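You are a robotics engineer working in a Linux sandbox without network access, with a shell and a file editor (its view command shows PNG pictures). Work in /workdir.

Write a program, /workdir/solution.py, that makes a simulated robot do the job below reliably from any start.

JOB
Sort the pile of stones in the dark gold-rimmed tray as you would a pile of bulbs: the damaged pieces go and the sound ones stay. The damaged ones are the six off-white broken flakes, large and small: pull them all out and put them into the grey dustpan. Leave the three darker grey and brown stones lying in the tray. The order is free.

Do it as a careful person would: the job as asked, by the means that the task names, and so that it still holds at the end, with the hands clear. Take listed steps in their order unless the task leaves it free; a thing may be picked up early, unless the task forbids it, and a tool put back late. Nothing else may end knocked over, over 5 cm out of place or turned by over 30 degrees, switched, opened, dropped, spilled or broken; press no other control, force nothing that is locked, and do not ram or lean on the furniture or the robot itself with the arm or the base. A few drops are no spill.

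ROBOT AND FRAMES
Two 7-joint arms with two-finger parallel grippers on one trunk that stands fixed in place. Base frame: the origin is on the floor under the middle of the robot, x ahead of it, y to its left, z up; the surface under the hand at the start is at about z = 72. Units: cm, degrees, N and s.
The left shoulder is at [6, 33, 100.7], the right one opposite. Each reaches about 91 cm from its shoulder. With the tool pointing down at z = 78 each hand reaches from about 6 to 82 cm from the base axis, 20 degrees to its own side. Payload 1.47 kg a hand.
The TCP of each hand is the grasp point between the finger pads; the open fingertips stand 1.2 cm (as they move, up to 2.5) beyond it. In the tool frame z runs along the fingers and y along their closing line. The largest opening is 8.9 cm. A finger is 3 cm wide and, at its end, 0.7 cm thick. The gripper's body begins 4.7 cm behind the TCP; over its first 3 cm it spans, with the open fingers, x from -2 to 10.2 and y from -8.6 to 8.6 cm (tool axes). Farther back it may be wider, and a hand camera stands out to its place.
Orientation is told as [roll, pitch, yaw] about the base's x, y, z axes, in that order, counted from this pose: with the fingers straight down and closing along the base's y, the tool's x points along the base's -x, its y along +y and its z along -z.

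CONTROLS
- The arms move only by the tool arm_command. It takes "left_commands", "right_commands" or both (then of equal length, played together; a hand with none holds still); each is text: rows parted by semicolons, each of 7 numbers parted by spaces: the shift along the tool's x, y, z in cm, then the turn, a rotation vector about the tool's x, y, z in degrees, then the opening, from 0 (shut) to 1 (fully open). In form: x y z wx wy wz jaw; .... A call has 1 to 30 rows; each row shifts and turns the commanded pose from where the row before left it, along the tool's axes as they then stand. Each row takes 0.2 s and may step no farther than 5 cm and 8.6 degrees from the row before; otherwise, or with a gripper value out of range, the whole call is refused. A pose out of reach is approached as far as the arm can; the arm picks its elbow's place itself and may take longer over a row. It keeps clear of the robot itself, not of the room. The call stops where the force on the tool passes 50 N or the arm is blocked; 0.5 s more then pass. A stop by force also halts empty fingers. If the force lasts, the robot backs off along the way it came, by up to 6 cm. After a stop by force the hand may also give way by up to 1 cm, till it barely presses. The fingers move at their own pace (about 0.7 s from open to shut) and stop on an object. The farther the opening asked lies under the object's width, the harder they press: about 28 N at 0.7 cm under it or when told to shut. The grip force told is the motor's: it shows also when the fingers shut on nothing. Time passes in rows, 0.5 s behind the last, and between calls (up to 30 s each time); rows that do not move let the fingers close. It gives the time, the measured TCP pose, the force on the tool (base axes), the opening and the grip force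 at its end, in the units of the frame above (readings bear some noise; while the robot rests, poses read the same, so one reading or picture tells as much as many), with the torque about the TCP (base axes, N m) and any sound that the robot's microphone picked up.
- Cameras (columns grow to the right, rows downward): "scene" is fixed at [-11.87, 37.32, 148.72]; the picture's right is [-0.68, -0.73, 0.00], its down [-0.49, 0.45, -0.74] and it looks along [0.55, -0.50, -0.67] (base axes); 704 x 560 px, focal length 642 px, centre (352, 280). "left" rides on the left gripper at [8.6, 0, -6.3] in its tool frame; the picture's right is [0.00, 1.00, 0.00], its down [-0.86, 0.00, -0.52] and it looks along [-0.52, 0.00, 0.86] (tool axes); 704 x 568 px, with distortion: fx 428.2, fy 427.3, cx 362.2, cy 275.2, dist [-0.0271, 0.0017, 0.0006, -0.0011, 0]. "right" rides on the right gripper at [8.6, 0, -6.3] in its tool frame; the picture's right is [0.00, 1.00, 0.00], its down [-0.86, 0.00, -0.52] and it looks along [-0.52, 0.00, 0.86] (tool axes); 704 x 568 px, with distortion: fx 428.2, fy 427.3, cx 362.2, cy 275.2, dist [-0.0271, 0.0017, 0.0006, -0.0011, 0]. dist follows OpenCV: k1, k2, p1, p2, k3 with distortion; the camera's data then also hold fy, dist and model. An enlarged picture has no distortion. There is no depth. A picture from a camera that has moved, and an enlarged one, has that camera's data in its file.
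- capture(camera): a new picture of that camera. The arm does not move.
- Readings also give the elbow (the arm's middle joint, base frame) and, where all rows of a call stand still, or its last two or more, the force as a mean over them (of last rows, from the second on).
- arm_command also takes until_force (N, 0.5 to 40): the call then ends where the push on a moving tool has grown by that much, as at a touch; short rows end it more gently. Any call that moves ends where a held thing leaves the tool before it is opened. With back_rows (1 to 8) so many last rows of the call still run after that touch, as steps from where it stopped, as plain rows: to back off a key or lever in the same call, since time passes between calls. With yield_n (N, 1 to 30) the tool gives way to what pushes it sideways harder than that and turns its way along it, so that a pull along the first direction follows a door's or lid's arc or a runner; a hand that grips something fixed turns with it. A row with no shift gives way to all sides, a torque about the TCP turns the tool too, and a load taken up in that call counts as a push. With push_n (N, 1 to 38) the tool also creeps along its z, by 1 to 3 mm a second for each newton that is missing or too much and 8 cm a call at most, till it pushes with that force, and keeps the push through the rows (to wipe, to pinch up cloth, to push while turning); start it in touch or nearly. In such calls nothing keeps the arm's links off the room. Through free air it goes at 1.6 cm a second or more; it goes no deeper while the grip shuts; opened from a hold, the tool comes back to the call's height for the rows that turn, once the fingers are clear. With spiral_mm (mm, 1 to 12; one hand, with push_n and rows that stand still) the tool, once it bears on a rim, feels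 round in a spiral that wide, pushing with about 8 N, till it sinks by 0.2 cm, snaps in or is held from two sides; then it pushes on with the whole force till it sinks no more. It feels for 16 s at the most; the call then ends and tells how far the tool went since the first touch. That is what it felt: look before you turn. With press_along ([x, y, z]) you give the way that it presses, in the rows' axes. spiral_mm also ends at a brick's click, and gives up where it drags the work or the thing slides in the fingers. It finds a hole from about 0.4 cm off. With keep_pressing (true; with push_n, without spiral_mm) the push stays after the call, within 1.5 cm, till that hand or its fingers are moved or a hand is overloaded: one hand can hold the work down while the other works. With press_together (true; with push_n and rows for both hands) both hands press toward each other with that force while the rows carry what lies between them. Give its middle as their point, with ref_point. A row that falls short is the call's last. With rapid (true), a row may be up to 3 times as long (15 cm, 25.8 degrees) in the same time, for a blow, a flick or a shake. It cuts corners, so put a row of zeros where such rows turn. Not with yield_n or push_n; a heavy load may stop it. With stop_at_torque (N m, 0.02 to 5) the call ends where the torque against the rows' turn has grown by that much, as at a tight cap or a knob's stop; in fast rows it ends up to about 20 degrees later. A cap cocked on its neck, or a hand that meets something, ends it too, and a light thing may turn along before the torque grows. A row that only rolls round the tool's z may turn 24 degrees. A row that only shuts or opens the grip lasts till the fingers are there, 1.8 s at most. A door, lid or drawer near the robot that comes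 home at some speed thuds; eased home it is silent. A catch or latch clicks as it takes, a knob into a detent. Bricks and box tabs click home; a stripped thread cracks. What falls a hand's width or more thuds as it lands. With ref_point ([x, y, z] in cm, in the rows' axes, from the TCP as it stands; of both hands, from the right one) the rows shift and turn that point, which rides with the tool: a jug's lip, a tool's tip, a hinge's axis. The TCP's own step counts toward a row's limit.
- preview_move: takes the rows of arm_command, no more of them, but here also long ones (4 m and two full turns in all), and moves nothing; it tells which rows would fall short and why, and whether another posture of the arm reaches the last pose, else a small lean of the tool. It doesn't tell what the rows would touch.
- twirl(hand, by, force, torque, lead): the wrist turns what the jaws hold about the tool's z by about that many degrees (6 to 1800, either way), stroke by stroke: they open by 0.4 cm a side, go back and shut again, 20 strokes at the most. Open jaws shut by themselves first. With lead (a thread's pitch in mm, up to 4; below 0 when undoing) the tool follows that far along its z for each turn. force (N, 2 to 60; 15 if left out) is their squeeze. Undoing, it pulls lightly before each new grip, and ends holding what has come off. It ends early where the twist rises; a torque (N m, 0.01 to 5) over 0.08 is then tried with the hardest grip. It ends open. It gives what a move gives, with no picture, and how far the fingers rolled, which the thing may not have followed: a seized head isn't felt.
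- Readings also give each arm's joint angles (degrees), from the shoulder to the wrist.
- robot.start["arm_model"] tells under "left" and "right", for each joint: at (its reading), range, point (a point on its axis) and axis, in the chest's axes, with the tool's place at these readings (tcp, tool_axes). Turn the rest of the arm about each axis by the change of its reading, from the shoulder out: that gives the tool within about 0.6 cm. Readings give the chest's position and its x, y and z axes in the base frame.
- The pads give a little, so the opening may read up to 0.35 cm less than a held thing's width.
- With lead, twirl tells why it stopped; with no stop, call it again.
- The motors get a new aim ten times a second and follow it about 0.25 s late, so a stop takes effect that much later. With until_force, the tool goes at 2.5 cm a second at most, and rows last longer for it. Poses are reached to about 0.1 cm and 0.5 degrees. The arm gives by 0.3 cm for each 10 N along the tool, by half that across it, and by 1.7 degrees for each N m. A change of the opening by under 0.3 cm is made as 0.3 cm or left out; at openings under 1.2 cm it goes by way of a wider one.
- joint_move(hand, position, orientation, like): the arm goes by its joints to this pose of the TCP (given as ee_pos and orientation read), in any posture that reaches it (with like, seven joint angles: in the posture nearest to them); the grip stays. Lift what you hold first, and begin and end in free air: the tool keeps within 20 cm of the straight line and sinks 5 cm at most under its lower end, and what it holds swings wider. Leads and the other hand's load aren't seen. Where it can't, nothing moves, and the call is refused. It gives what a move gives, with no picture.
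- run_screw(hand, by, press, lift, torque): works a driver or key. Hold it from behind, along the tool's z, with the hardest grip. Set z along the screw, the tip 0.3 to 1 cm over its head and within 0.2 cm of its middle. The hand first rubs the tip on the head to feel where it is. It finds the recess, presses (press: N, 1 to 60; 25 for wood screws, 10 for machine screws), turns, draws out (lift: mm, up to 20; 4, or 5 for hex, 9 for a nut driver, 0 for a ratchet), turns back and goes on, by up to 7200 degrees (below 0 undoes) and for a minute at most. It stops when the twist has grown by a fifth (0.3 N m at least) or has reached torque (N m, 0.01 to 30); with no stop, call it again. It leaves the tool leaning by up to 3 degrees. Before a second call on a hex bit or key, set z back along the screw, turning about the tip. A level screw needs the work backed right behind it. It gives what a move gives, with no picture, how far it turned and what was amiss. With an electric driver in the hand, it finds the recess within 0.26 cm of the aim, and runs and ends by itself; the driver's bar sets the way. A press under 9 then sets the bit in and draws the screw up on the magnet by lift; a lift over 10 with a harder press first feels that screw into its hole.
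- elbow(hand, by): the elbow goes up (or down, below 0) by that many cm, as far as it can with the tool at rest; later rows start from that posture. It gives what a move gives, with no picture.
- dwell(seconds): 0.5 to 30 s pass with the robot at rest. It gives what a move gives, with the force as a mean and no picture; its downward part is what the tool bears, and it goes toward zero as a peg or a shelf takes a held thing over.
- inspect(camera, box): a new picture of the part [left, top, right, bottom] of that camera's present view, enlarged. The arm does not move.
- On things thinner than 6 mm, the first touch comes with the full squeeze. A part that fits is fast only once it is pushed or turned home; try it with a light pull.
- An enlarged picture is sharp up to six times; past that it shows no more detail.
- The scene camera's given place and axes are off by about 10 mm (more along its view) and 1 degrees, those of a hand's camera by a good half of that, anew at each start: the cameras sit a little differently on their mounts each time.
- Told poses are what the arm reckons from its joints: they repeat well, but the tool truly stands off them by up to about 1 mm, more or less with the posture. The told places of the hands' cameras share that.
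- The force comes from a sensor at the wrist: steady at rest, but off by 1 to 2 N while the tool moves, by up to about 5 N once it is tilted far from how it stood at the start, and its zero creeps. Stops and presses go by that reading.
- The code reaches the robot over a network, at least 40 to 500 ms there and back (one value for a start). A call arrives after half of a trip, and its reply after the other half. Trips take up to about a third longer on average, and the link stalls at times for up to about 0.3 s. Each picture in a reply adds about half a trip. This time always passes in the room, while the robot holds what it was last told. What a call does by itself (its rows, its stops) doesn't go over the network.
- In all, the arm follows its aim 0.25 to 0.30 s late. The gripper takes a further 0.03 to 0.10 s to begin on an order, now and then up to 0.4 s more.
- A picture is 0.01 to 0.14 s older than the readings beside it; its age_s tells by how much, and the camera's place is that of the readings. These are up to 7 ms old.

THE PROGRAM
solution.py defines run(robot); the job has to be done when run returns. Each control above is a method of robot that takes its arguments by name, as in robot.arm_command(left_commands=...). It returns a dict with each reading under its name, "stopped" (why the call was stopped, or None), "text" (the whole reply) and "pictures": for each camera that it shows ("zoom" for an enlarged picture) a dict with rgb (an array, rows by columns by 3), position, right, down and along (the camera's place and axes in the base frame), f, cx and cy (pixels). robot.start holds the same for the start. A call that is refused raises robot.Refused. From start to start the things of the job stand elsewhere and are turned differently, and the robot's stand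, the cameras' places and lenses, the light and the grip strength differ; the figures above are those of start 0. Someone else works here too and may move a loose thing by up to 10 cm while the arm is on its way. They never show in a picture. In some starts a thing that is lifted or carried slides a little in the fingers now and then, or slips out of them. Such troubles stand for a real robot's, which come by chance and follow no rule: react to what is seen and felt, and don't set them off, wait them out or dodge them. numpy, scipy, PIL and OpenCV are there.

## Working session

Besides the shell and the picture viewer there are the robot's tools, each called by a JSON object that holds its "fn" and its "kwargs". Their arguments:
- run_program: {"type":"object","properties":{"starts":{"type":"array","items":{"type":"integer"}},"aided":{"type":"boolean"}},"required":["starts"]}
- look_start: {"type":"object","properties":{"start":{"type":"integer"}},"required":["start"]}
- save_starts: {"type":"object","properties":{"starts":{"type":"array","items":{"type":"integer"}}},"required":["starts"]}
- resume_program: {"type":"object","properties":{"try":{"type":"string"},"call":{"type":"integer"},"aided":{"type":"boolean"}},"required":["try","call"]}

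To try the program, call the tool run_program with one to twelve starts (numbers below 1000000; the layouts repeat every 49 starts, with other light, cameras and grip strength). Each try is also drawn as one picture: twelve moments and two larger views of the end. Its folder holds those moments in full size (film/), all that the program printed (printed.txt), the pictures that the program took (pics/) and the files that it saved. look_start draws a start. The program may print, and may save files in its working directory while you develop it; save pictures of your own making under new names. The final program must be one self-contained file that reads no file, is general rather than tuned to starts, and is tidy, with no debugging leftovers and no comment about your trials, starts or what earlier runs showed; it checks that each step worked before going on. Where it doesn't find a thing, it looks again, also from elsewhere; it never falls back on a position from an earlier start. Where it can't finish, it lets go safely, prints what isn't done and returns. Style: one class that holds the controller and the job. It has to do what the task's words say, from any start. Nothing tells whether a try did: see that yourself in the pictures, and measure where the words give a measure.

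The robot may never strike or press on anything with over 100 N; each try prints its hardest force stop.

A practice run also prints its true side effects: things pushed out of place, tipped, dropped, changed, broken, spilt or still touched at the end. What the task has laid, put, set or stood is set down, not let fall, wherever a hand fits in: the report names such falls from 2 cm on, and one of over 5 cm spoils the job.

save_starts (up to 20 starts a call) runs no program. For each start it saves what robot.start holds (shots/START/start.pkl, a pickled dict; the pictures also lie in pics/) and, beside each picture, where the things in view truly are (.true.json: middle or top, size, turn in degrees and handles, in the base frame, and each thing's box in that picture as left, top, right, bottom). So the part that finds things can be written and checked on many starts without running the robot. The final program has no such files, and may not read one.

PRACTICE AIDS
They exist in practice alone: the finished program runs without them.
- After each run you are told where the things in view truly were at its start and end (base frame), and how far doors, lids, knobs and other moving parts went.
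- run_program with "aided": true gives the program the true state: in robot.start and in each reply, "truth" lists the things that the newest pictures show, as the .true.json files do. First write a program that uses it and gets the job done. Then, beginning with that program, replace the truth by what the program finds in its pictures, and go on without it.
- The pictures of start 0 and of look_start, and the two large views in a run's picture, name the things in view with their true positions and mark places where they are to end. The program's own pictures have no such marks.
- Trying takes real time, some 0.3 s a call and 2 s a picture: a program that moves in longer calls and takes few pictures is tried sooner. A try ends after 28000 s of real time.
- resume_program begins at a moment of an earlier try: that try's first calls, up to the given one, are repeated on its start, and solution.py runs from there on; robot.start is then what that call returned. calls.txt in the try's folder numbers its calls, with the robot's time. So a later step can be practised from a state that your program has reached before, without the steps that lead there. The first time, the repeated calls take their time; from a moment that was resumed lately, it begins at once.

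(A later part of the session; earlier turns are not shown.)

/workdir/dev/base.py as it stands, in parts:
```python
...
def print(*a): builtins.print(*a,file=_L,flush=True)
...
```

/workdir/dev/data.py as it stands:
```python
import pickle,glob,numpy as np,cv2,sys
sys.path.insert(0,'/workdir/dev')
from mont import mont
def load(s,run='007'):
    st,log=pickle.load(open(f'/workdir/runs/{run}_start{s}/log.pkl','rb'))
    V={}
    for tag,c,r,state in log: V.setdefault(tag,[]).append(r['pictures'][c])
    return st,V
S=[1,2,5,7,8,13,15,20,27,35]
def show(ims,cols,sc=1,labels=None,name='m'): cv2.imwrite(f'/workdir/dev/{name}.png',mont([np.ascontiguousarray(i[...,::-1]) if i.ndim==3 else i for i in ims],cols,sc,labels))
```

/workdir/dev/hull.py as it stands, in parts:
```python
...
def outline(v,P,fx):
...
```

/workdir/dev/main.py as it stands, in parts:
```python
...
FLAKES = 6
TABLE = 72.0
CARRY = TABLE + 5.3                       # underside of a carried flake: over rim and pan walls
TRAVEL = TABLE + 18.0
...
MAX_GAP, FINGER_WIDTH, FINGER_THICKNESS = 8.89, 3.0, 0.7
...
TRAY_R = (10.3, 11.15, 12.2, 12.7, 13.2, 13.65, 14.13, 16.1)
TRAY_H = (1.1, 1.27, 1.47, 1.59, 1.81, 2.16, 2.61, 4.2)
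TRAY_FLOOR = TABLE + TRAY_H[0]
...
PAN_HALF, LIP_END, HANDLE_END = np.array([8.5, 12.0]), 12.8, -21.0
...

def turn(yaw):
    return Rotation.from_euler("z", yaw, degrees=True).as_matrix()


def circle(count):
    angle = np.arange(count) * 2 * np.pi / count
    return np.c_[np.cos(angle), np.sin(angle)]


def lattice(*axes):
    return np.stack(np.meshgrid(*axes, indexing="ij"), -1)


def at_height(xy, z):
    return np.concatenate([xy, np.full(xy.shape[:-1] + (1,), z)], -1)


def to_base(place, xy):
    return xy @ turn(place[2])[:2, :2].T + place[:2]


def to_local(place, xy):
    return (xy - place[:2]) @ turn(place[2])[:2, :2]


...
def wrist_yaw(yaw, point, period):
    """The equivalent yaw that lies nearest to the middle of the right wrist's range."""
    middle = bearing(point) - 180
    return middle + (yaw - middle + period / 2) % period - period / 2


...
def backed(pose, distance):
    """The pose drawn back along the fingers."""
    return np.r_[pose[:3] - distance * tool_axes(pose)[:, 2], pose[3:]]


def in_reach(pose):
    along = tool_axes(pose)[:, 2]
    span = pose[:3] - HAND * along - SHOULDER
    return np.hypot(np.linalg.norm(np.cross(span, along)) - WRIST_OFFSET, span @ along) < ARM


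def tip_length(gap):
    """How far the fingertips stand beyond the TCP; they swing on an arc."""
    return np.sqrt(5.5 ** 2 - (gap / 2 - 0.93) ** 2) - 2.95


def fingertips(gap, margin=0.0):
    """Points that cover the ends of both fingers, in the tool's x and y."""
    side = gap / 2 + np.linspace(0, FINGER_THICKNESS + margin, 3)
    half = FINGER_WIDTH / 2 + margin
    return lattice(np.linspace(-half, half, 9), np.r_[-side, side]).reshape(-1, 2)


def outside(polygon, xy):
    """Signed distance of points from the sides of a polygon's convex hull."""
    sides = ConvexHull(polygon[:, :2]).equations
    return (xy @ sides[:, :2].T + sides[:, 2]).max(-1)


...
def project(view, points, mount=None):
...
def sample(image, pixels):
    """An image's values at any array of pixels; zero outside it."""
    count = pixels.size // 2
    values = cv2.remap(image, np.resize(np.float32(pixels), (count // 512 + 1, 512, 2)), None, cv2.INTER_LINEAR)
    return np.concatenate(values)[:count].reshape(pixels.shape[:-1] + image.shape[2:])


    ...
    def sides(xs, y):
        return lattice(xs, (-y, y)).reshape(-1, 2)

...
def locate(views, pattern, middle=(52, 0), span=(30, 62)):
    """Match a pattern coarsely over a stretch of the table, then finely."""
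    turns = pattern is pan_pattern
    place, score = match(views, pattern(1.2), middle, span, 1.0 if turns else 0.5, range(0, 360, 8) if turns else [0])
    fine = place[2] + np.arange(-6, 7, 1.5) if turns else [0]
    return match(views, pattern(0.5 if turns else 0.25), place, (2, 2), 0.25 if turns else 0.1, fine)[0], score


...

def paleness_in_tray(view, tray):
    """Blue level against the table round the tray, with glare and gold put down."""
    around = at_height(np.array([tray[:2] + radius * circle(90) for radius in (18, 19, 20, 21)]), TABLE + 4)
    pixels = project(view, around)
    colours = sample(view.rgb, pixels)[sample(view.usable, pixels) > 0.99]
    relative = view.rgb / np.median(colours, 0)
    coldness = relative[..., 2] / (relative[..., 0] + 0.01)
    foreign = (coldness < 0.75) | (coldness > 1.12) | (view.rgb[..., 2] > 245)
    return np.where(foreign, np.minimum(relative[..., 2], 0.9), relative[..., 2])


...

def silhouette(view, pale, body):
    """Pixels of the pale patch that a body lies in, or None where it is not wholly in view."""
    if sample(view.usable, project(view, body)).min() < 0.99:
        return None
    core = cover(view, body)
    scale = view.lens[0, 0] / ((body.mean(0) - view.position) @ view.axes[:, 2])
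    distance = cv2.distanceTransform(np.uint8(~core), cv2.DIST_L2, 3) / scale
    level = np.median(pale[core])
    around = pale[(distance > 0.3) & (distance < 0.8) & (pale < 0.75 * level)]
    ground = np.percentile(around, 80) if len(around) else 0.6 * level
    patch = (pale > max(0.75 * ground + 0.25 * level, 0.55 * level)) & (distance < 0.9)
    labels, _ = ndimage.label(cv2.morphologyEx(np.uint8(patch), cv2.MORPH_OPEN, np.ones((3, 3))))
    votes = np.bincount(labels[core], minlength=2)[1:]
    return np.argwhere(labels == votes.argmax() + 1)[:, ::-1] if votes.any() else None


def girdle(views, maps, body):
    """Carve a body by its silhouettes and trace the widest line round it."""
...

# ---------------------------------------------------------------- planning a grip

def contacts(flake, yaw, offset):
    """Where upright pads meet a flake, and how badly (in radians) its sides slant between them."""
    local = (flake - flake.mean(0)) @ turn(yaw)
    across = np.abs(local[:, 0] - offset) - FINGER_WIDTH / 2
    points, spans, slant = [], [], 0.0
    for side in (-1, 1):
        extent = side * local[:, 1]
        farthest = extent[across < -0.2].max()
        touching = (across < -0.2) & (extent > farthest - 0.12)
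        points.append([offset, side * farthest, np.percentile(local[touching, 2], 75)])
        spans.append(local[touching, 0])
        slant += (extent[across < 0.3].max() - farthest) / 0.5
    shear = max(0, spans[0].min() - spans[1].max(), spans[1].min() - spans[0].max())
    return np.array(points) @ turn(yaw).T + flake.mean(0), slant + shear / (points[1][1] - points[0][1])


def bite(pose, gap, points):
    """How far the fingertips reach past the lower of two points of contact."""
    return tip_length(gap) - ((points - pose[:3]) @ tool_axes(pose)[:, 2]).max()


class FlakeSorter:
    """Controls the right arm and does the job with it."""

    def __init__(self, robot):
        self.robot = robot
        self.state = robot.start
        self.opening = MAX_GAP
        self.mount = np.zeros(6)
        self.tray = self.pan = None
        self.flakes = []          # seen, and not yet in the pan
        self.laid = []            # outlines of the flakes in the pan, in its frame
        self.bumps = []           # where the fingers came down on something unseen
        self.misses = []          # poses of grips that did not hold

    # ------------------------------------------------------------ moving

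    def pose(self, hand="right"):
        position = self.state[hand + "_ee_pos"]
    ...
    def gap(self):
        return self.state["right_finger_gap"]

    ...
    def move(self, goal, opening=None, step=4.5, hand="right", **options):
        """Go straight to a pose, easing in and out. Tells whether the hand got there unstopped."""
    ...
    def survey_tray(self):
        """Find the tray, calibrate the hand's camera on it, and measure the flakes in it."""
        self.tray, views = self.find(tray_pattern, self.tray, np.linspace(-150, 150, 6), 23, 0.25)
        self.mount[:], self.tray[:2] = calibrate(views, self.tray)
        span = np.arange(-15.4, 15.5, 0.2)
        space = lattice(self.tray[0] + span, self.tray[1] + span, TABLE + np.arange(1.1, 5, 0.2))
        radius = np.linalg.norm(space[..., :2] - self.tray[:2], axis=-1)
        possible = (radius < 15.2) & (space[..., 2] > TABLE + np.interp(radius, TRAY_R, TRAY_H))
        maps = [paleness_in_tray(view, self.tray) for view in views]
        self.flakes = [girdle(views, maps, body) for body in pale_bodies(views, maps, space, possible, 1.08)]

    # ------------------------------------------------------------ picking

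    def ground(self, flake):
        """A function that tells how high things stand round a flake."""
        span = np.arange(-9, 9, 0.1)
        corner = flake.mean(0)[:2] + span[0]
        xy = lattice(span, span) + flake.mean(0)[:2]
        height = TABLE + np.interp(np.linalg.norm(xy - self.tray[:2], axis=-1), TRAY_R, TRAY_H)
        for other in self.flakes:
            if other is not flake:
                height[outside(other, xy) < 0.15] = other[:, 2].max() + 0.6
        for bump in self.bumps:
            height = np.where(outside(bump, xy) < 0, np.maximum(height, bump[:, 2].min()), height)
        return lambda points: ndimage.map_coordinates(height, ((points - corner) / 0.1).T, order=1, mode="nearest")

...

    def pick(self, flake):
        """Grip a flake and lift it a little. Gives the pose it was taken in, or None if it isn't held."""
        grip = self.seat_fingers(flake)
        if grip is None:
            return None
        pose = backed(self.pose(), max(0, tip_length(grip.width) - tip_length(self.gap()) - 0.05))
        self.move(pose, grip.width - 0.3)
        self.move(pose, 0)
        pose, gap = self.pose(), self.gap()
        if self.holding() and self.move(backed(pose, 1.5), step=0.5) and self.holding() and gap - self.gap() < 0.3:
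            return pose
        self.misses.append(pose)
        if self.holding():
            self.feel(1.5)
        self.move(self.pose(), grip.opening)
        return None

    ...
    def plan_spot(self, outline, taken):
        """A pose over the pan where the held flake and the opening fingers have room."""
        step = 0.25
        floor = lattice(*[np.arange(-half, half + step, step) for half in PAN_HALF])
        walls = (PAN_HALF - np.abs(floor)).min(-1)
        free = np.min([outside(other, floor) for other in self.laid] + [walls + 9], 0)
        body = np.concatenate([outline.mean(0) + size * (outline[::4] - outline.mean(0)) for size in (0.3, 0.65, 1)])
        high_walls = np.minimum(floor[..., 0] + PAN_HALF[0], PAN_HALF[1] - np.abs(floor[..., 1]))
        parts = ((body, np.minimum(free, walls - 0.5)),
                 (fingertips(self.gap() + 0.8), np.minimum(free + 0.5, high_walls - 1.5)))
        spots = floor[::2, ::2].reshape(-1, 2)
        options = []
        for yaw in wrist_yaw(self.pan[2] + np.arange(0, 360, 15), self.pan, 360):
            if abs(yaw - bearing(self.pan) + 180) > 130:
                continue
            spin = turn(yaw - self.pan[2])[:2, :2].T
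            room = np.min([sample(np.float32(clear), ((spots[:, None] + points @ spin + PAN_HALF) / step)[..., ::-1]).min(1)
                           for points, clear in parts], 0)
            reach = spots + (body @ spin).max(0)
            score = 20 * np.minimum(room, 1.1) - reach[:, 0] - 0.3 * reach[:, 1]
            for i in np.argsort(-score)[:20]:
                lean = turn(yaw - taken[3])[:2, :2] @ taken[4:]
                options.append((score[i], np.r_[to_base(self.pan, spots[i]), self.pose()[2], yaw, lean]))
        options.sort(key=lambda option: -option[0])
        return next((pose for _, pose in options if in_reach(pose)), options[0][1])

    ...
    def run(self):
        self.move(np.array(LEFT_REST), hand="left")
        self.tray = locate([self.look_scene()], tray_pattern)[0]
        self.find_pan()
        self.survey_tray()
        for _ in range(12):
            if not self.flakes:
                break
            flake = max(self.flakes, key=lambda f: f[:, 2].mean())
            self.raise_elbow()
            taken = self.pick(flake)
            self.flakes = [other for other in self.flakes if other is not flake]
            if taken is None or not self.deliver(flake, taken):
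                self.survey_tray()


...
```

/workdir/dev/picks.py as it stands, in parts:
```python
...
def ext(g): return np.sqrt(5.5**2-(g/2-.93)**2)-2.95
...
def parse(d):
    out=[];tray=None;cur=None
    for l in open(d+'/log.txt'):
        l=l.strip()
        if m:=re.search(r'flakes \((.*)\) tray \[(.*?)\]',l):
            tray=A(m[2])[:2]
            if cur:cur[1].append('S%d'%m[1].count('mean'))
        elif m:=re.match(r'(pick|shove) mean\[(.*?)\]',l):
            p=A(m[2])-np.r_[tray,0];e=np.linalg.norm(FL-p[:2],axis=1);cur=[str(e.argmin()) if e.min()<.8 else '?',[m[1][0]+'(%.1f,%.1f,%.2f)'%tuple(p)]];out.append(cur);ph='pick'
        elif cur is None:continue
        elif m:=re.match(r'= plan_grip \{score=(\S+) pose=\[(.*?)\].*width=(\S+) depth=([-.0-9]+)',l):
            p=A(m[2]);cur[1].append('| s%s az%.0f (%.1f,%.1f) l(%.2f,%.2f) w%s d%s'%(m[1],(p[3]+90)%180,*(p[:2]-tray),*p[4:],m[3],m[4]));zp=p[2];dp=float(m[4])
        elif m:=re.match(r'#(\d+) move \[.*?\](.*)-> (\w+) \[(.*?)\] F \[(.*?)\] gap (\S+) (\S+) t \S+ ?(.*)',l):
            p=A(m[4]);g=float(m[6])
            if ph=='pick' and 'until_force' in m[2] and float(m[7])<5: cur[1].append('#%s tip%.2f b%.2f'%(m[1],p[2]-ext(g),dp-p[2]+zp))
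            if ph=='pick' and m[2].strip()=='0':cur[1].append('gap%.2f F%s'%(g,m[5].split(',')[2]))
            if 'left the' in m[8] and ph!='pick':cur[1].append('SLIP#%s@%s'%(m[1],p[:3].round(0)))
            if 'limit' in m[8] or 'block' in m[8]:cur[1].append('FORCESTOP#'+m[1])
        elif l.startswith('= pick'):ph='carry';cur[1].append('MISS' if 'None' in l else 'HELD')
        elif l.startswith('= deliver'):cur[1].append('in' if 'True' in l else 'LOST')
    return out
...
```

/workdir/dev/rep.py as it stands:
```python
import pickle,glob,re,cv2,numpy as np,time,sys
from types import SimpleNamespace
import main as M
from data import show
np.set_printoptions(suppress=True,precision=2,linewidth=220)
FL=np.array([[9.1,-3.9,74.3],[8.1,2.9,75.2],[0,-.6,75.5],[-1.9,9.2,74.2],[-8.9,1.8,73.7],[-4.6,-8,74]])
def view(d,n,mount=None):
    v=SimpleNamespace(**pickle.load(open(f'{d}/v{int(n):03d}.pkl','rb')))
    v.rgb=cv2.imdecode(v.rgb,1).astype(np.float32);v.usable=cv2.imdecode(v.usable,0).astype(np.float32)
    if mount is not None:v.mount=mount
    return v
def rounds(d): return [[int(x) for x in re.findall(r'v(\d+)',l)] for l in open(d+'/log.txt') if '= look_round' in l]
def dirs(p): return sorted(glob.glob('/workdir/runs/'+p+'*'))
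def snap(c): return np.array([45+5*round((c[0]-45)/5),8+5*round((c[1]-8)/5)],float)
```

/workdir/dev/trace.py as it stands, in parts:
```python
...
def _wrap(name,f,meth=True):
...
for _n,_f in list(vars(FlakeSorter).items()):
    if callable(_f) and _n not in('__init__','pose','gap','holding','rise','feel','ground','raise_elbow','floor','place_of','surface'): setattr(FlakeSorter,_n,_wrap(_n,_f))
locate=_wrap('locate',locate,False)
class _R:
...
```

View /workdir/dev/m.png

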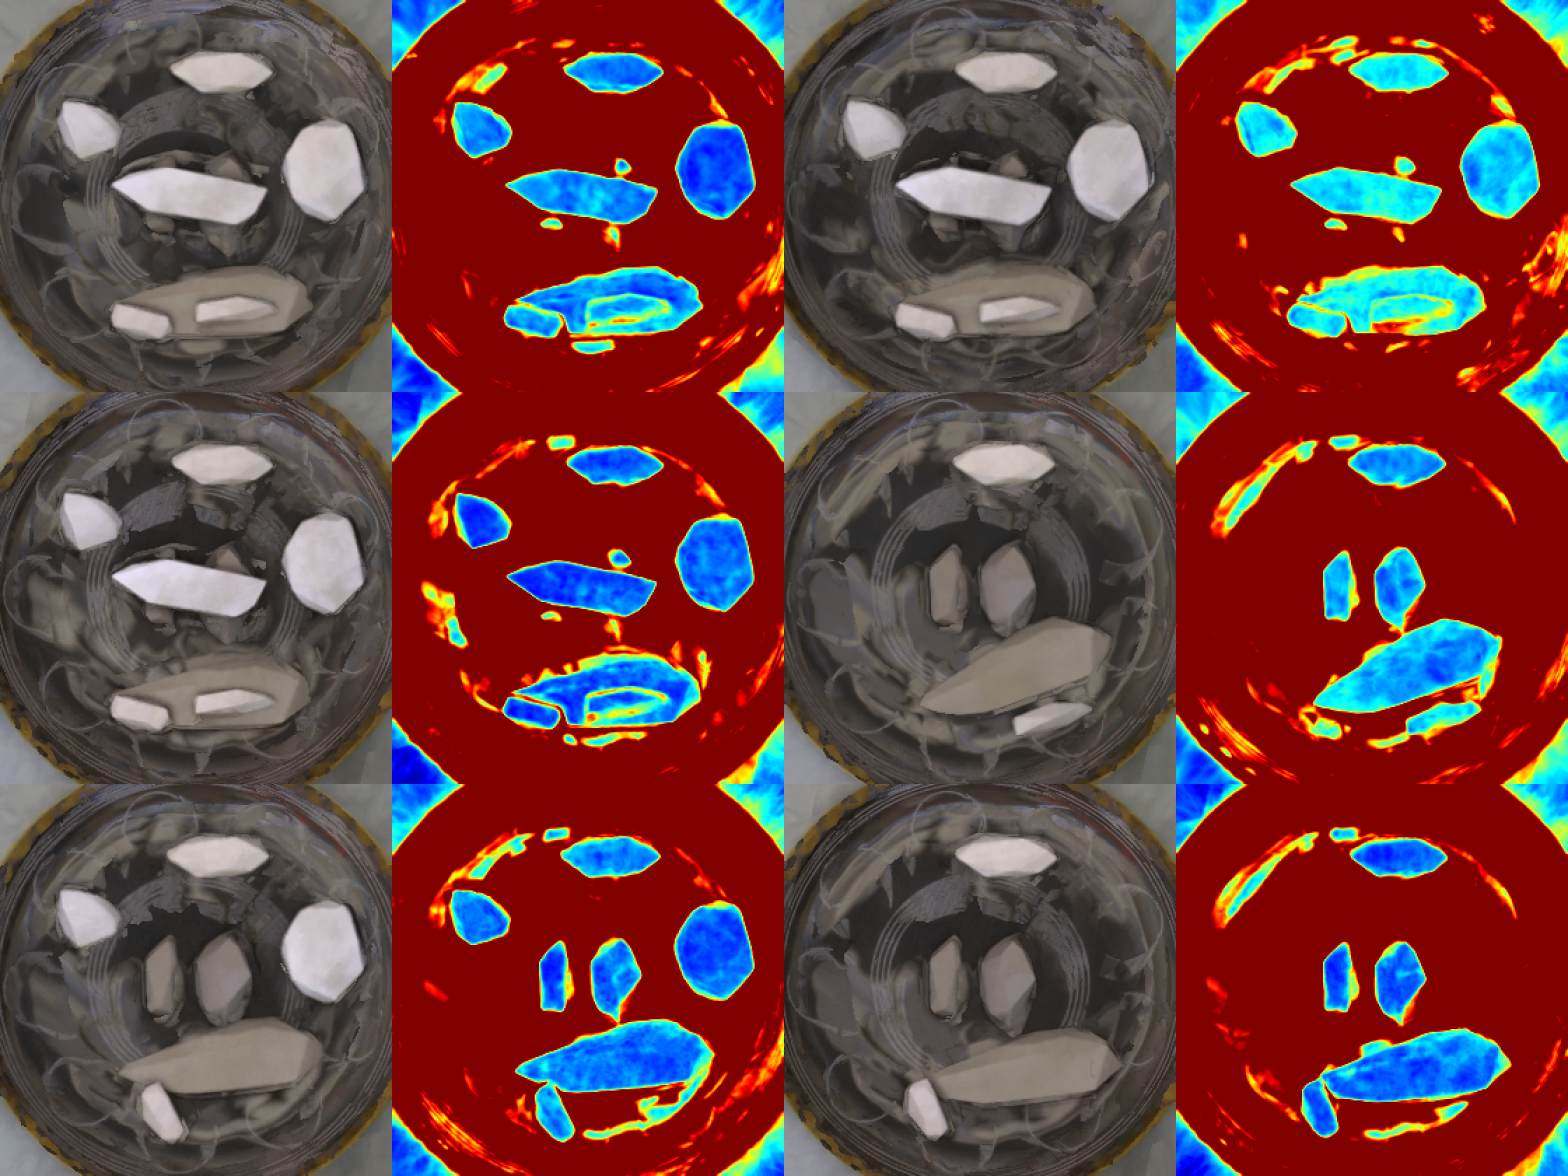

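```bash
cd /workdir/dev && python - <<'E'
s=open('main.py').read()
def cut(a,b,new):
    global s
    i=s.index(a);j=s.index(b,i);s=s[:i]+new+s[j:]
cut('def turn(yaw)','def circle','''def turn(yaw):
    cos, sin = np.cos(np.radians(yaw)), np.sin(np.radians(yaw))
    return np.array([[cos, -sin, 0], [sin, cos, 0], [0, 0, 1]])


''')
cut('def paleness_in_tray','def silhouette','''def against_table(view, tray):
    """A view's colours as multiples of the colour of the table round the tray."""
    around = at_height(np.array([tray[:2] + radius * circle(90) for radius in (18, 19, 20, 21)]), TABLE + 4)
    pixels = project(view, around)
    return view.rgb / np.median(sample(view.rgb, pixels)[sample(view.usable, pixels) > 0.99], 0)


def paleness_in_tray(view, colours):
    """The blue level, in which flakes stand out most from the tray, with glare and gold put down."""
    blue = colours[..., 2]
    coldness = blue / (colours[..., 0] + 0.01)
    foreign = (blue > 2.1) | (coldness < 0.75) | ((coldness > 1.12) & (view.rgb[..., 0] < 245))
    return np.where(foreign, np.minimum(blue, 0.9), blue)


def gather(views, images, space):
    """What each view's image shows at the points of a space, and where it shows anything."""
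    values, seen = [], []
    for view, image in zip(views, images):
        pixels = project(view, space)
        values.append(sample(image, pixels))
        seen.append(sample(view.usable, pixels) > 0.99)
    return np.array(values), np.array(seen)


def matt_ground(views, colours, space):
    """Where something lies in the tray: unlike the mirror under it, it looks alike from all sides."""
    values, seen = gather(views, [np.log(image + 0.08) for image in colours], space)
    count, seen = seen.sum(0), seen[..., None]
    error = values - (values * seen).sum(0) / np.float32(np.maximum(count, 1))[..., None]
    alike = (count == len(views)) & (np.ptp(error[..., 1], axis=0) < 0.3)
    error = (error - np.median(error[:, alike], 1)[:, None, None, None]) * seen
    spread = np.ptp(error[..., 1], axis=0) + 2 * np.ptp(error[..., 0] - error[..., 2], axis=0)
    return ndimage.gaussian_filter(np.where(count > 3, spread, 1), (0.7, 0.7, 0)).min(2) < 0.33


def disc(radius):
    span = np.arange(-int(radius / CELL), int(radius / CELL) + 1) * CELL
    return np.linalg.norm(lattice(span, span), axis=-1) <= radius


def area(points):
    return cv2.contourArea(cv2.convexHull(np.float32(points[:, :2])))


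def parted(body):
    """A body cut into convex pieces, since flakes that touch are seen as one."""
    plan = np.unique(body[:, :2], axis=0)
    best, cut = 0.85 * area(plan), None
    for direction in circle(24)[:12]:
        extent = plan @ direction
        for limit in np.percentile(extent, np.arange(12, 90, 4)):
            sizes = area(plan[extent <= limit]), area(plan[extent >= limit])
            if sum(sizes) < best and min(sizes) > SMALLEST:
                best, cut = sum(sizes), body[:, :2] @ direction < limit
    return [body] if cut is None else parted(body[cut]) + parted(body[~cut])


def pale_bodies(views, maps, space, possible, level):
    """Clumps of those points of a space that look pale in every view."""
    values, seen = gather(views, maps, space)
    values = np.sort(np.where(seen, values, np.inf), 0)
    solid = possible & np.isfinite(values[2]) & (values[0] + values[1] > 2 * level)
    labels, count = ndimage.label(ndimage.binary_opening(solid, np.ones((3, 3, 2))))
    bodies = [space[labels == i + 1] for i in range(count)]
    return [part for body in bodies if area(body) > SMALLEST / 2 for part in parted(body)]


''')
s=s.replace('''TABLE = 72.0
''','''SMALLEST = 3.0                            # area of a flake's outline, at least
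CELL = 0.125                              # of the maps
TABLE = 72.0
''')
cut('# ---------------------------------------------------------------- planning a grip','class FlakeSorter','''# ---------------------------------------------------------------- planning

def contacts(local, offset):
    """Where pads that close along y meet a flake, and how badly (radians) its sides slant there."""
    across = np.abs(local[:, 0] - offset) - FINGER_WIDTH / 2
    points, spans, slant = [], [], 0.0
    for side in (-1, 1):
        extent = side * local[:, 1]
        farthest = extent[across < -0.2].max()
        touching = local[(across < -0.2) & (extent > farthest - 0.12)]
        points.append([touching[:, 0].mean(), side * farthest, touching[:, 2].mean()])
        spans.append(touching[:, 0])
        slant += (extent[across < 0.3].max() - farthest) / 0.5
    shear = max(0, spans[0].min() - spans[1].max(), spans[1].min() - spans[0].max())
    return np.array(points), slant + shear / (points[1][1] - points[0][1] + 0.5)


def plan_grip(flake, ground, misses):
    """The best way to take a flake: both fingertips well under its girdle, on sides that face each other."""
    middle = np.r_[flake[:, :2].mean(0), 0]
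    leans = lattice(np.linspace(-0.2, 0.2, 9), np.linspace(-0.2, 0.2, 17)).reshape(-1, 2)
    grips = []
    for yaw in wrist_yaw(np.arange(0, 180, 7.5), middle, 180):
        doubt = sum(0.25 * np.cos(np.radians(yaw - miss[3])) ** 8
                    for miss in misses if np.linalg.norm((middle - miss[:3])[:2]) < 1.5)
        for offset in np.linspace(-1.2, 1.2, 7):
            points, slant = contacts((flake - middle) @ turn(yaw), offset)
            width = points[1, 1] - points[0, 1]
            if width > MAX_GAP - 0.7:
                continue
            opening = min(width + 0.9, MAX_GAP)
            centre = np.array([offset, points[:, 1].mean()])
            place = np.r_[to_base(np.r_[middle[:2], yaw], centre), yaw]
            tips = fingertips(opening, 0.1)
            lowest = (ground(to_base(place, tips)) + leans @ tips.T).max(1)
            holds = points[:, 2] + leans @ (points[:, :2] - centre).T
            bite = holds.min(1) - lowest
            score = (np.minimum(bite, 0.6) - 0.4 * np.ptp(holds, axis=1) - np.abs(leans) @ (1.2, 0.7)
                     - 0.4 * slant - 0.08 * abs(points[:, 0].mean()) - 0.05 * abs(offset) - 0.03 * width - doubt)
            for i in np.argsort(-score)[:60]:
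                level = np.r_[place[:2], holds[i].min(), yaw, turn(yaw)[:2, :2] @ leans[i]]
                grips.append(SimpleNamespace(score=score[i], level=level, opening=opening, width=width, bite=bite[i]))
    grips.sort(key=lambda grip: -grip.score)
    return next((grip for grip in grips if in_reach(backed(grip.level, 6))), None)


def plan_shove(flake, ground, room):
    """Start and end of the shut fingertips for a push that brings a flake into the open."""
    middle = flake[:, :2].mean(0)
    edge = flake[::3]
    shoves = []
    for heading in range(0, 360, 15):
        ahead = turn(heading)[:2, 0]
        for yaw in wrist_yaw(heading + np.arange(0, 180, 45), middle, 180):
            tips = to_base(np.r_[middle, yaw], fingertips(0, 0.1))
            back = next(d for d in np.arange(1, 30, 0.2) if outside(edge, tips - d * ahead).min() > 0.35)
            rear = edge[np.argmin(np.linalg.norm(edge[:, :2] - middle + back * ahead, axis=1)), 2]
            for length in (2, 3.5, 5, 7):
                steps = np.linspace(0, length, 12)[:, None, None] * ahead
                under = ground(tips - back * ahead + steps).max(1)
                path = np.linspace(under[0], under[-1], 12)
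                path += (under - path).max()
                climb = (ground(edge[:, :2] + steps) - np.maximum(ground(edge[:, :2]), edge[:, 2] - 0.7)).max()
                gain = room(edge[:, :2] + steps[-1]).mean() - room(edge[:, :2]).mean()
                score = gain - 1.5 * max(climb, 0) - 3 * max(path.max() - rear + 0.1, 0) - 0.03 * length
                start = np.r_[middle - back * ahead, path[0], yaw, 0, 0]
                shoves.append((score, start, start + np.r_[length * ahead, path[-1] - path[0], 0, 0, 0]))
    return max(shoves, key=lambda shove: shove[0])[1:]


''')
s=s.replace('''        self.bumps = []           # where the fingers came down on something unseen
''','''        self.plan = None          # x and y of the cells of a map round the tray
        self.stones = None        # the cells that stones lie on
        self.felt = None          # the heights at which the fingers came down on them
''')
cut('        span = np.arange(-15.4','    # ------------------------------------------------------------ picking','''        span = np.arange(-15.5, 15.5, CELL)
        space = lattice(self.tray[0] + span, self.tray[1] + span, TRAY_FLOOR + np.arange(0.1, 3.6, 0.2))
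        self.plan = space[:, :, 0, :2]
        inside = np.linalg.norm(self.plan - self.tray[:2], axis=-1) < 15
        possible = inside[..., None] & (space[..., 2] > self.floor(self.plan)[..., None])
        colours = [against_table(view, self.tray) for view in views]
        maps = [paleness_in_tray(view, image) for view, image in zip(views, colours)]
        self.flakes = [girdle(views, maps, body) for body in pale_bodies(views, maps, space, possible, 1.08)]
        matt = ndimage.binary_closing(matt_ground(views, colours, space[:, :, 1:12]) & inside, disc(0.2))
        self.stones = ndimage.binary_dilation(ndimage.binary_opening(matt, disc(0.75)), iterations=6, mask=matt)
        for flake in self.flakes:
            self.stones &= outside(flake[::3], self.plan) > 0.1
        self.stones = ndimage.binary_opening(self.stones, disc(0.25))
        self.felt = np.zeros(inside.shape)

''')
cut('    def ground(self, flake)','    def pick(self','''    def floor(self, xy):
        """The height of the tray, the pan or the table."""
        radius = np.linalg.norm(xy - self.tray[:2], axis=-1)
        return TABLE + np.interp(radius, TRAY_R, TRAY_H) * (radius < TRAY_R[-1] + 0.5)

    def terrain(self, flake):
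        """Two functions of x and y: how high things stand round a flake, and how far off they are."""
        taken = self.stones.copy()
        inward = (ndimage.distance_transform_edt(taken) - ndimage.distance_transform_edt(~taken)) * CELL
        height = np.maximum(self.felt, TRAY_FLOOR + np.interp(inward, (-0.4, -0.1, 1.2), (-1.1, 0.6, 1.1)))
        for other in self.flakes:
            if other is not flake:
                covered = outside(other[::3], self.plan) < 0.15
                height[covered] = other[:, 2].max() + 0.3
                taken |= covered
        clear = np.minimum(ndimage.distance_transform_edt(~taken) * CELL,
                           13.5 - np.linalg.norm(self.plan - self.tray[:2], axis=-1))

        def read(image, xy):
            return sample(np.float32(image.T), (xy - self.plan[0, 0]) / CELL)

        return (lambda xy: np.maximum(self.floor(xy), read(height, xy))), (lambda xy: np.minimum(read(clear, xy), 2.5))

    def seat_fingers(self, flake, least):
        """Bring the open fingers down round a flake; where they land too high, try another way."""
        for _ in range(3):
            grip = plan_grip(flake, self.terrain(flake)[0], self.misses)
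            if grip is None or grip.bite < least:
                return None
            level = backed(grip.level, tip_length(grip.opening))
            self.move(backed(level, 6), grip.opening)
            self.move(backed(level, 1.8), step=2)
            self.move(backed(level, -0.85), step=0.2, until_force=2.0)
            pose = self.pose()
            if level[2] - pose[2] > least:
                return grip
            tips = backed(pose, -tip_length(self.gap()))
            x, y = np.moveaxis(np.abs(to_local(tips[[0, 1, 3]], self.plan)), -1, 0)
            under = (x < FINGER_WIDTH / 2 + 0.3) & (np.abs(y - (self.gap() + FINGER_THICKNESS) / 2) < 0.7)
            if (under & self.stones).any():
                under &= self.stones
            self.felt[under] = tips[2] - (self.plan[under] - tips[:2]) @ tips[4:]
            self.move(backed(level, 4), step=2)
        return None

    def shove(self, flake):
        """Push a flake that the fingers cannot get round toward open ground."""
        start, end = (backed(tips, tip_length(0)) for tips in plan_shove(flake, *self.terrain(flake)))
        self.move(backed(start, 6), 0)
        self.move(backed(start, 1.8), step=2)
        self.move(backed(start, -0.4), step=0.2, until_force=2.0)
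        lift = max(self.pose()[2] - start[2], 0) + 0.12
        self.move(backed(self.pose(), 0.12))
        self.move(backed(end, lift), step=0.4, until_force=5.0)
        self.move(backed(self.pose(), 4) - 0.05 * (end - start), step=1)

''')
s=s.replace('''    def pick(self, flake):
        """Grip a flake and lift it a little. Gives the pose it was taken in, or None if it isn't held."""
        grip = self.seat_fingers(flake)
        if grip is None:
            return None
''','''    def pick(self, flake):
        """Grip a flake and lift it a little. Gives the pose it was taken in, or None if it isn't held."""
        grip = self.seat_fingers(flake, 0.2)
        if grip is None:
            self.shove(flake)
            return None
''')
cut('        step = 0.25\n        floor','        options = []','''        step = 0.25
        floor = lattice(*[np.arange(-half - 8, half + 8, step) for half in PAN_HALF])
        walls = (PAN_HALF - np.abs(floor)).min(-1)
        free = np.min([outside(other, floor) for other in self.laid] + [walls + 9], 0)
        knuckle_room = np.interp(floor[..., 0], (-3, 8), (1.5, 0.3))
        body = np.concatenate([outline.mean(0) + size * (outline[::4] - outline.mean(0)) for size in (0.3, 0.65, 1)])
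        parts = ((body, np.minimum(free, 3 * walls - 2.5)),
                 (fingertips(self.gap() + 0.8), np.minimum(free + 0.4, 3 * (walls - knuckle_room) - 1.4)))
        spots = floor[::2, ::2][walls[::2, ::2] > 2.4]
''')
s=s.replace('''((spots[:, None] + points @ spin + PAN_HALF) / step)[..., ::-1]).min(1)''','''(spots[:, None] + points @ spin - floor[0, 0]) / step).min(1)''').replace("np.float32(clear), (spots","np.float32(clear.T), (spots")
s=s.replace("np.minimum(room, 1.1) - reach[:, 0] - 0.3 * reach[:, 1]","np.minimum(room, 0.7) - spots[:, 0] + 0.7 * np.abs(spots[:, 1])").replace("            reach = spots + (body @ spin).max(0)\n","")
s=s.replace("flake = max(self.flakes, key=lambda f: f[:, 2].mean())","flake = max(self.flakes, key=area)")
open('main.py','w').write(s)
t=open('trace.py').read()
t=t.replace("'ground',","'terrain',").replace("locate=_wrap('locate',locate,False)","locate=_wrap('locate',locate,False);plan_grip=_wrap('plan_grip',plan_grip,False);plan_shove=_wrap('plan_shove',plan_shove,False)")
open('trace.py','w').write(t)
t=open('picks.py').read()
t=t.replace(r"pose=\[(.*?)\].*width=(\S+) depth=",r"level=\[(.*?)\].*width=(\S+) bite=").replace("dp-p[2]+zp","zp-p[2]+ext(g)")
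open('picks.py','w').write(t)
E
cat >> rep.py <<'E'
def job(d,k):
    R=rounds(d);J=M.FlakeSorter(SimpleNamespace(start=None));tv=[view(d,n,J.mount) for n in R[k]];J.pan=tv[0].pan
    tr=M.locate(tv,M.tray_pattern,tv[0].tray,(8,8))[0];J.find=lambda *a:(tr,tv);J.survey_tray();J.tv=tv;return J
def draw(J,sc=14,shove=False,quiet=False):
    sp=np.arange(-15,15,1/sc);xy=M.lattice(sp,sp)+J.tray[:2]
    im=np.uint8(np.median([M.sample(v.rgb,M.project(v,M.at_height(xy,74.))) for v in J.tv],0))
    g=lambda p:np.rint((p[...,:2]-xy[0,0])*sc).astype(np.int32)[...,::-1].copy()
    for c in cv2.findContours(np.uint8(J.stones),cv2.RETR_LIST,cv2.CHAIN_APPROX_NONE)[0]:cv2.polylines(im,[g(J.plan[c[:,0,1],c[:,0,0]])],1,(255,128,0))
    F=sorted(J.flakes,key=M.area)[::-1]
    for n,f in enumerate(F):
        J.flakes=F[n:];cv2.polylines(im,[g(f)],1,(0,0,255));T=J.terrain(f);p=M.plan_grip(f,T[0],[]);m=f.mean(0)-np.r_[J.tray[:2],0]
        if p:
            for q in g(M.to_base(p.level[[0,1,3]],M.fingertips(p.opening))):cv2.circle(im,tuple(q.tolist()),1,(0,255,0) if p.bite>.2 else (255,0,0))
            if not quiet or m[0]>5:print('   ',m,'az %.0f'%((p.level[3]+90)%180),p.level[:2]-f.mean(0)[:2],p.level[4:],'w %.2f bite %.2f score %.2f'%(p.width,p.bite,p.score))
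        if not p or p.bite<.2 or (shove and m[0]>5):
            a,b=M.plan_shove(f,*T)[:2];cv2.arrowedLine(im,tuple(g(a).tolist()),tuple(g(b).tolist()),(255,0,255),2)
            cv2.polylines(im,[cv2.convexHull(g(M.to_base(a[[0,1,3]],M.fingertips(0))))],1,(255,0,255))
    return im
E
cat > t9.py <<'E'
from rep import *
ims=[];D=dirs('009')
for d,k in [(d,1) for d in D[1::2]]+[(D[0],k) for k in(2,3,5,-1)]+[(D[2],k) for k in(3,4)]+[(D[3],2),(D[4],3),(D[4],-1)]:
    t=time.process_time();J=job(d,k);print(d[-3:],k,'%.1f'%(time.process_time()-t));ims.append(draw(J,shove=True,quiet=k!=1))
show(ims,4)
E
python t9.py
```

```text
101 1 4.4
    [-1.9   9.16 74.09] az 45 [ 0.26 -0.31] [-0.05 -0.05] w 6.36 bite 0.63 score 0.33
    [-0.16 -0.4  75.49] az 172 [-0.01  0.  ] [-0.02  0.  ] w 3.59 bite 2.41 score 0.42
    [-8.93  1.78 73.83] az 0 [0.04 0.  ] [0.08 0.  ] w 3.04 bite 0.55 score 0.37
    [-4.81 -7.79 74.13] az 150 [ 0.15 -0.09] [0. 0.] w 3.94 bite 1.01 score 0.44
    [ 8.98 -4.   74.52] az 60 [0.   0.01] [-0.05 -0.09] w 4.49 bite 0.73 score 0.37
    [ 8.12  2.54 75.02] az 0 [-0.05  0.  ] [0.08 0.  ] w 1.78 bite 1.04 score 0.47
103 1 4.4
    [-1.84  9.14 74.21] az 105 [ 0.03 -0.11] [ 0.03 -0.1 ] w 5.53 bite 0.83 score 0.35
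    [-0.15 -0.41 75.4 ] az 172 [ 0.01 -0.  ] [-0.02  0.  ] w 3.56 bite 2.31 score 0.42
    [-8.87  1.83 73.91] az 0 [ 0.02 -0.4 ] [0.08 0.  ] w 2.96 bite 0.54 score 0.32
    [-4.83 -7.84 74.14] az 135 [ 0.01 -0.01] [ 0.02 -0.02] w 3.85 bite 0.68 score 0.42
    [ 8.99 -4.09 74.53] az 60 [0.01 0.02] [-0.04 -0.06] w 4.46 bite 0.73 score 0.38
    [ 8.18  2.44 75.05] az 0 [-0.05 -0.4 ] [-0.02 -0.  ] w 1.99 bite 0.76 score 0.37
109 1 4.5
    [-1.89  9.21 74.11] az 45 [-0.06 -0.06] [-0.07 -0.07] w 6.38 bite 0.52 score 0.18
    [-0.13 -0.41 75.52] az 172 [-0.01  0.  ] [-0.02  0.  ] w 3.61 bite 2.41 score 0.41
    [-8.92  1.79 73.9 ] az 180 [0.03 0.4 ] [ 0.05 -0.  ] w 3.03 bite 0.60 score 0.44
    [-4.82 -7.84 74.21] az 150 [ 0.15 -0.09] [ 0.02 -0.01] w 3.90 bite 1.04 score 0.43
    [ 8.15  2.46 75.06] az 0 [-0.06 -0.8 ] [-0.02 -0.15] w 1.92 bite 0.65 score 0.22
    [ 8.98 -4.03 74.57] az 68 [0.01 0.03] [-0.03 -0.07] w 4.51 bite 0.71 score 0.40
100 2 4.6
    [ 9.07 -3.91 74.45] az 75 [ 0.78 -0.18] [0.01 0.02] w 4.37 bite 0.60 score 0.41
    [ 7.86  4.18 75.06] az 0 [-0.11  0.  ] [0. 0.] w 1.56 bite 0.87 score 0.47
100 3 5.1
    [ 9.2  -3.69 74.19] az 75 [ 0.79 -0.16] [-0.04  0.06] w 4.40 bite 0.59 score 0.29
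    [ 8.72  5.43 74.4 ] az 8 [-0.02 -0.  ] [0.15 0.02] w 1.48 bite 0.56 score 0.38
100 5 4.0
    [ 9.41 -3.21 74.16] az 67 [-0.34  0.21] [0.03 0.07] w 4.32 bite 0.53 score 0.32
    [ 8.85  5.45 73.79] az 112 [-0.02  0.05] [ 0.03 -0.07] w 5.26 bite 0.21 score -0.05
100 -1 2.9
    [ 9.26  4.5  73.82] az 120 [-0.02  0.03] [-0.07 -0.18] w 4.82 bite 0.30 score -0.13
102 3 4.0
    [ 9.48 -2.78 74.13] az 68 [0.03 0.08] [0. 0.] w 3.90 bite 0.67 score 0.42
102 4 3.5
    [10.4  -1.32 74.22] az 68 [0.03 0.08] [-0.01 -0.02] w 3.59 bite 0.63 score 0.38
103 2 3.5
    [ 8.98 -3.73 74.21] az 75 [ 0.79 -0.14] [-0.03  0.09] w 4.37 bite 0.61 score 0.30
    [ 9.09  3.26 74.24] az 105 [1.14 0.38] [-0.08 -0.07] w 5.11 bite 0.29 score -0.24
106 3 3.4
    [ 9.65 -3.98 74.03] az 75 [0.01 0.04] [-0.04  0.06] w 4.38 bite 0.43 score 0.14
106 -1 2.8
    [ 9.18 -3.87 74.13] az 45 [-0.24  0.33] [0. 0.] w 4.22 bite 0.60 score 0.41
```

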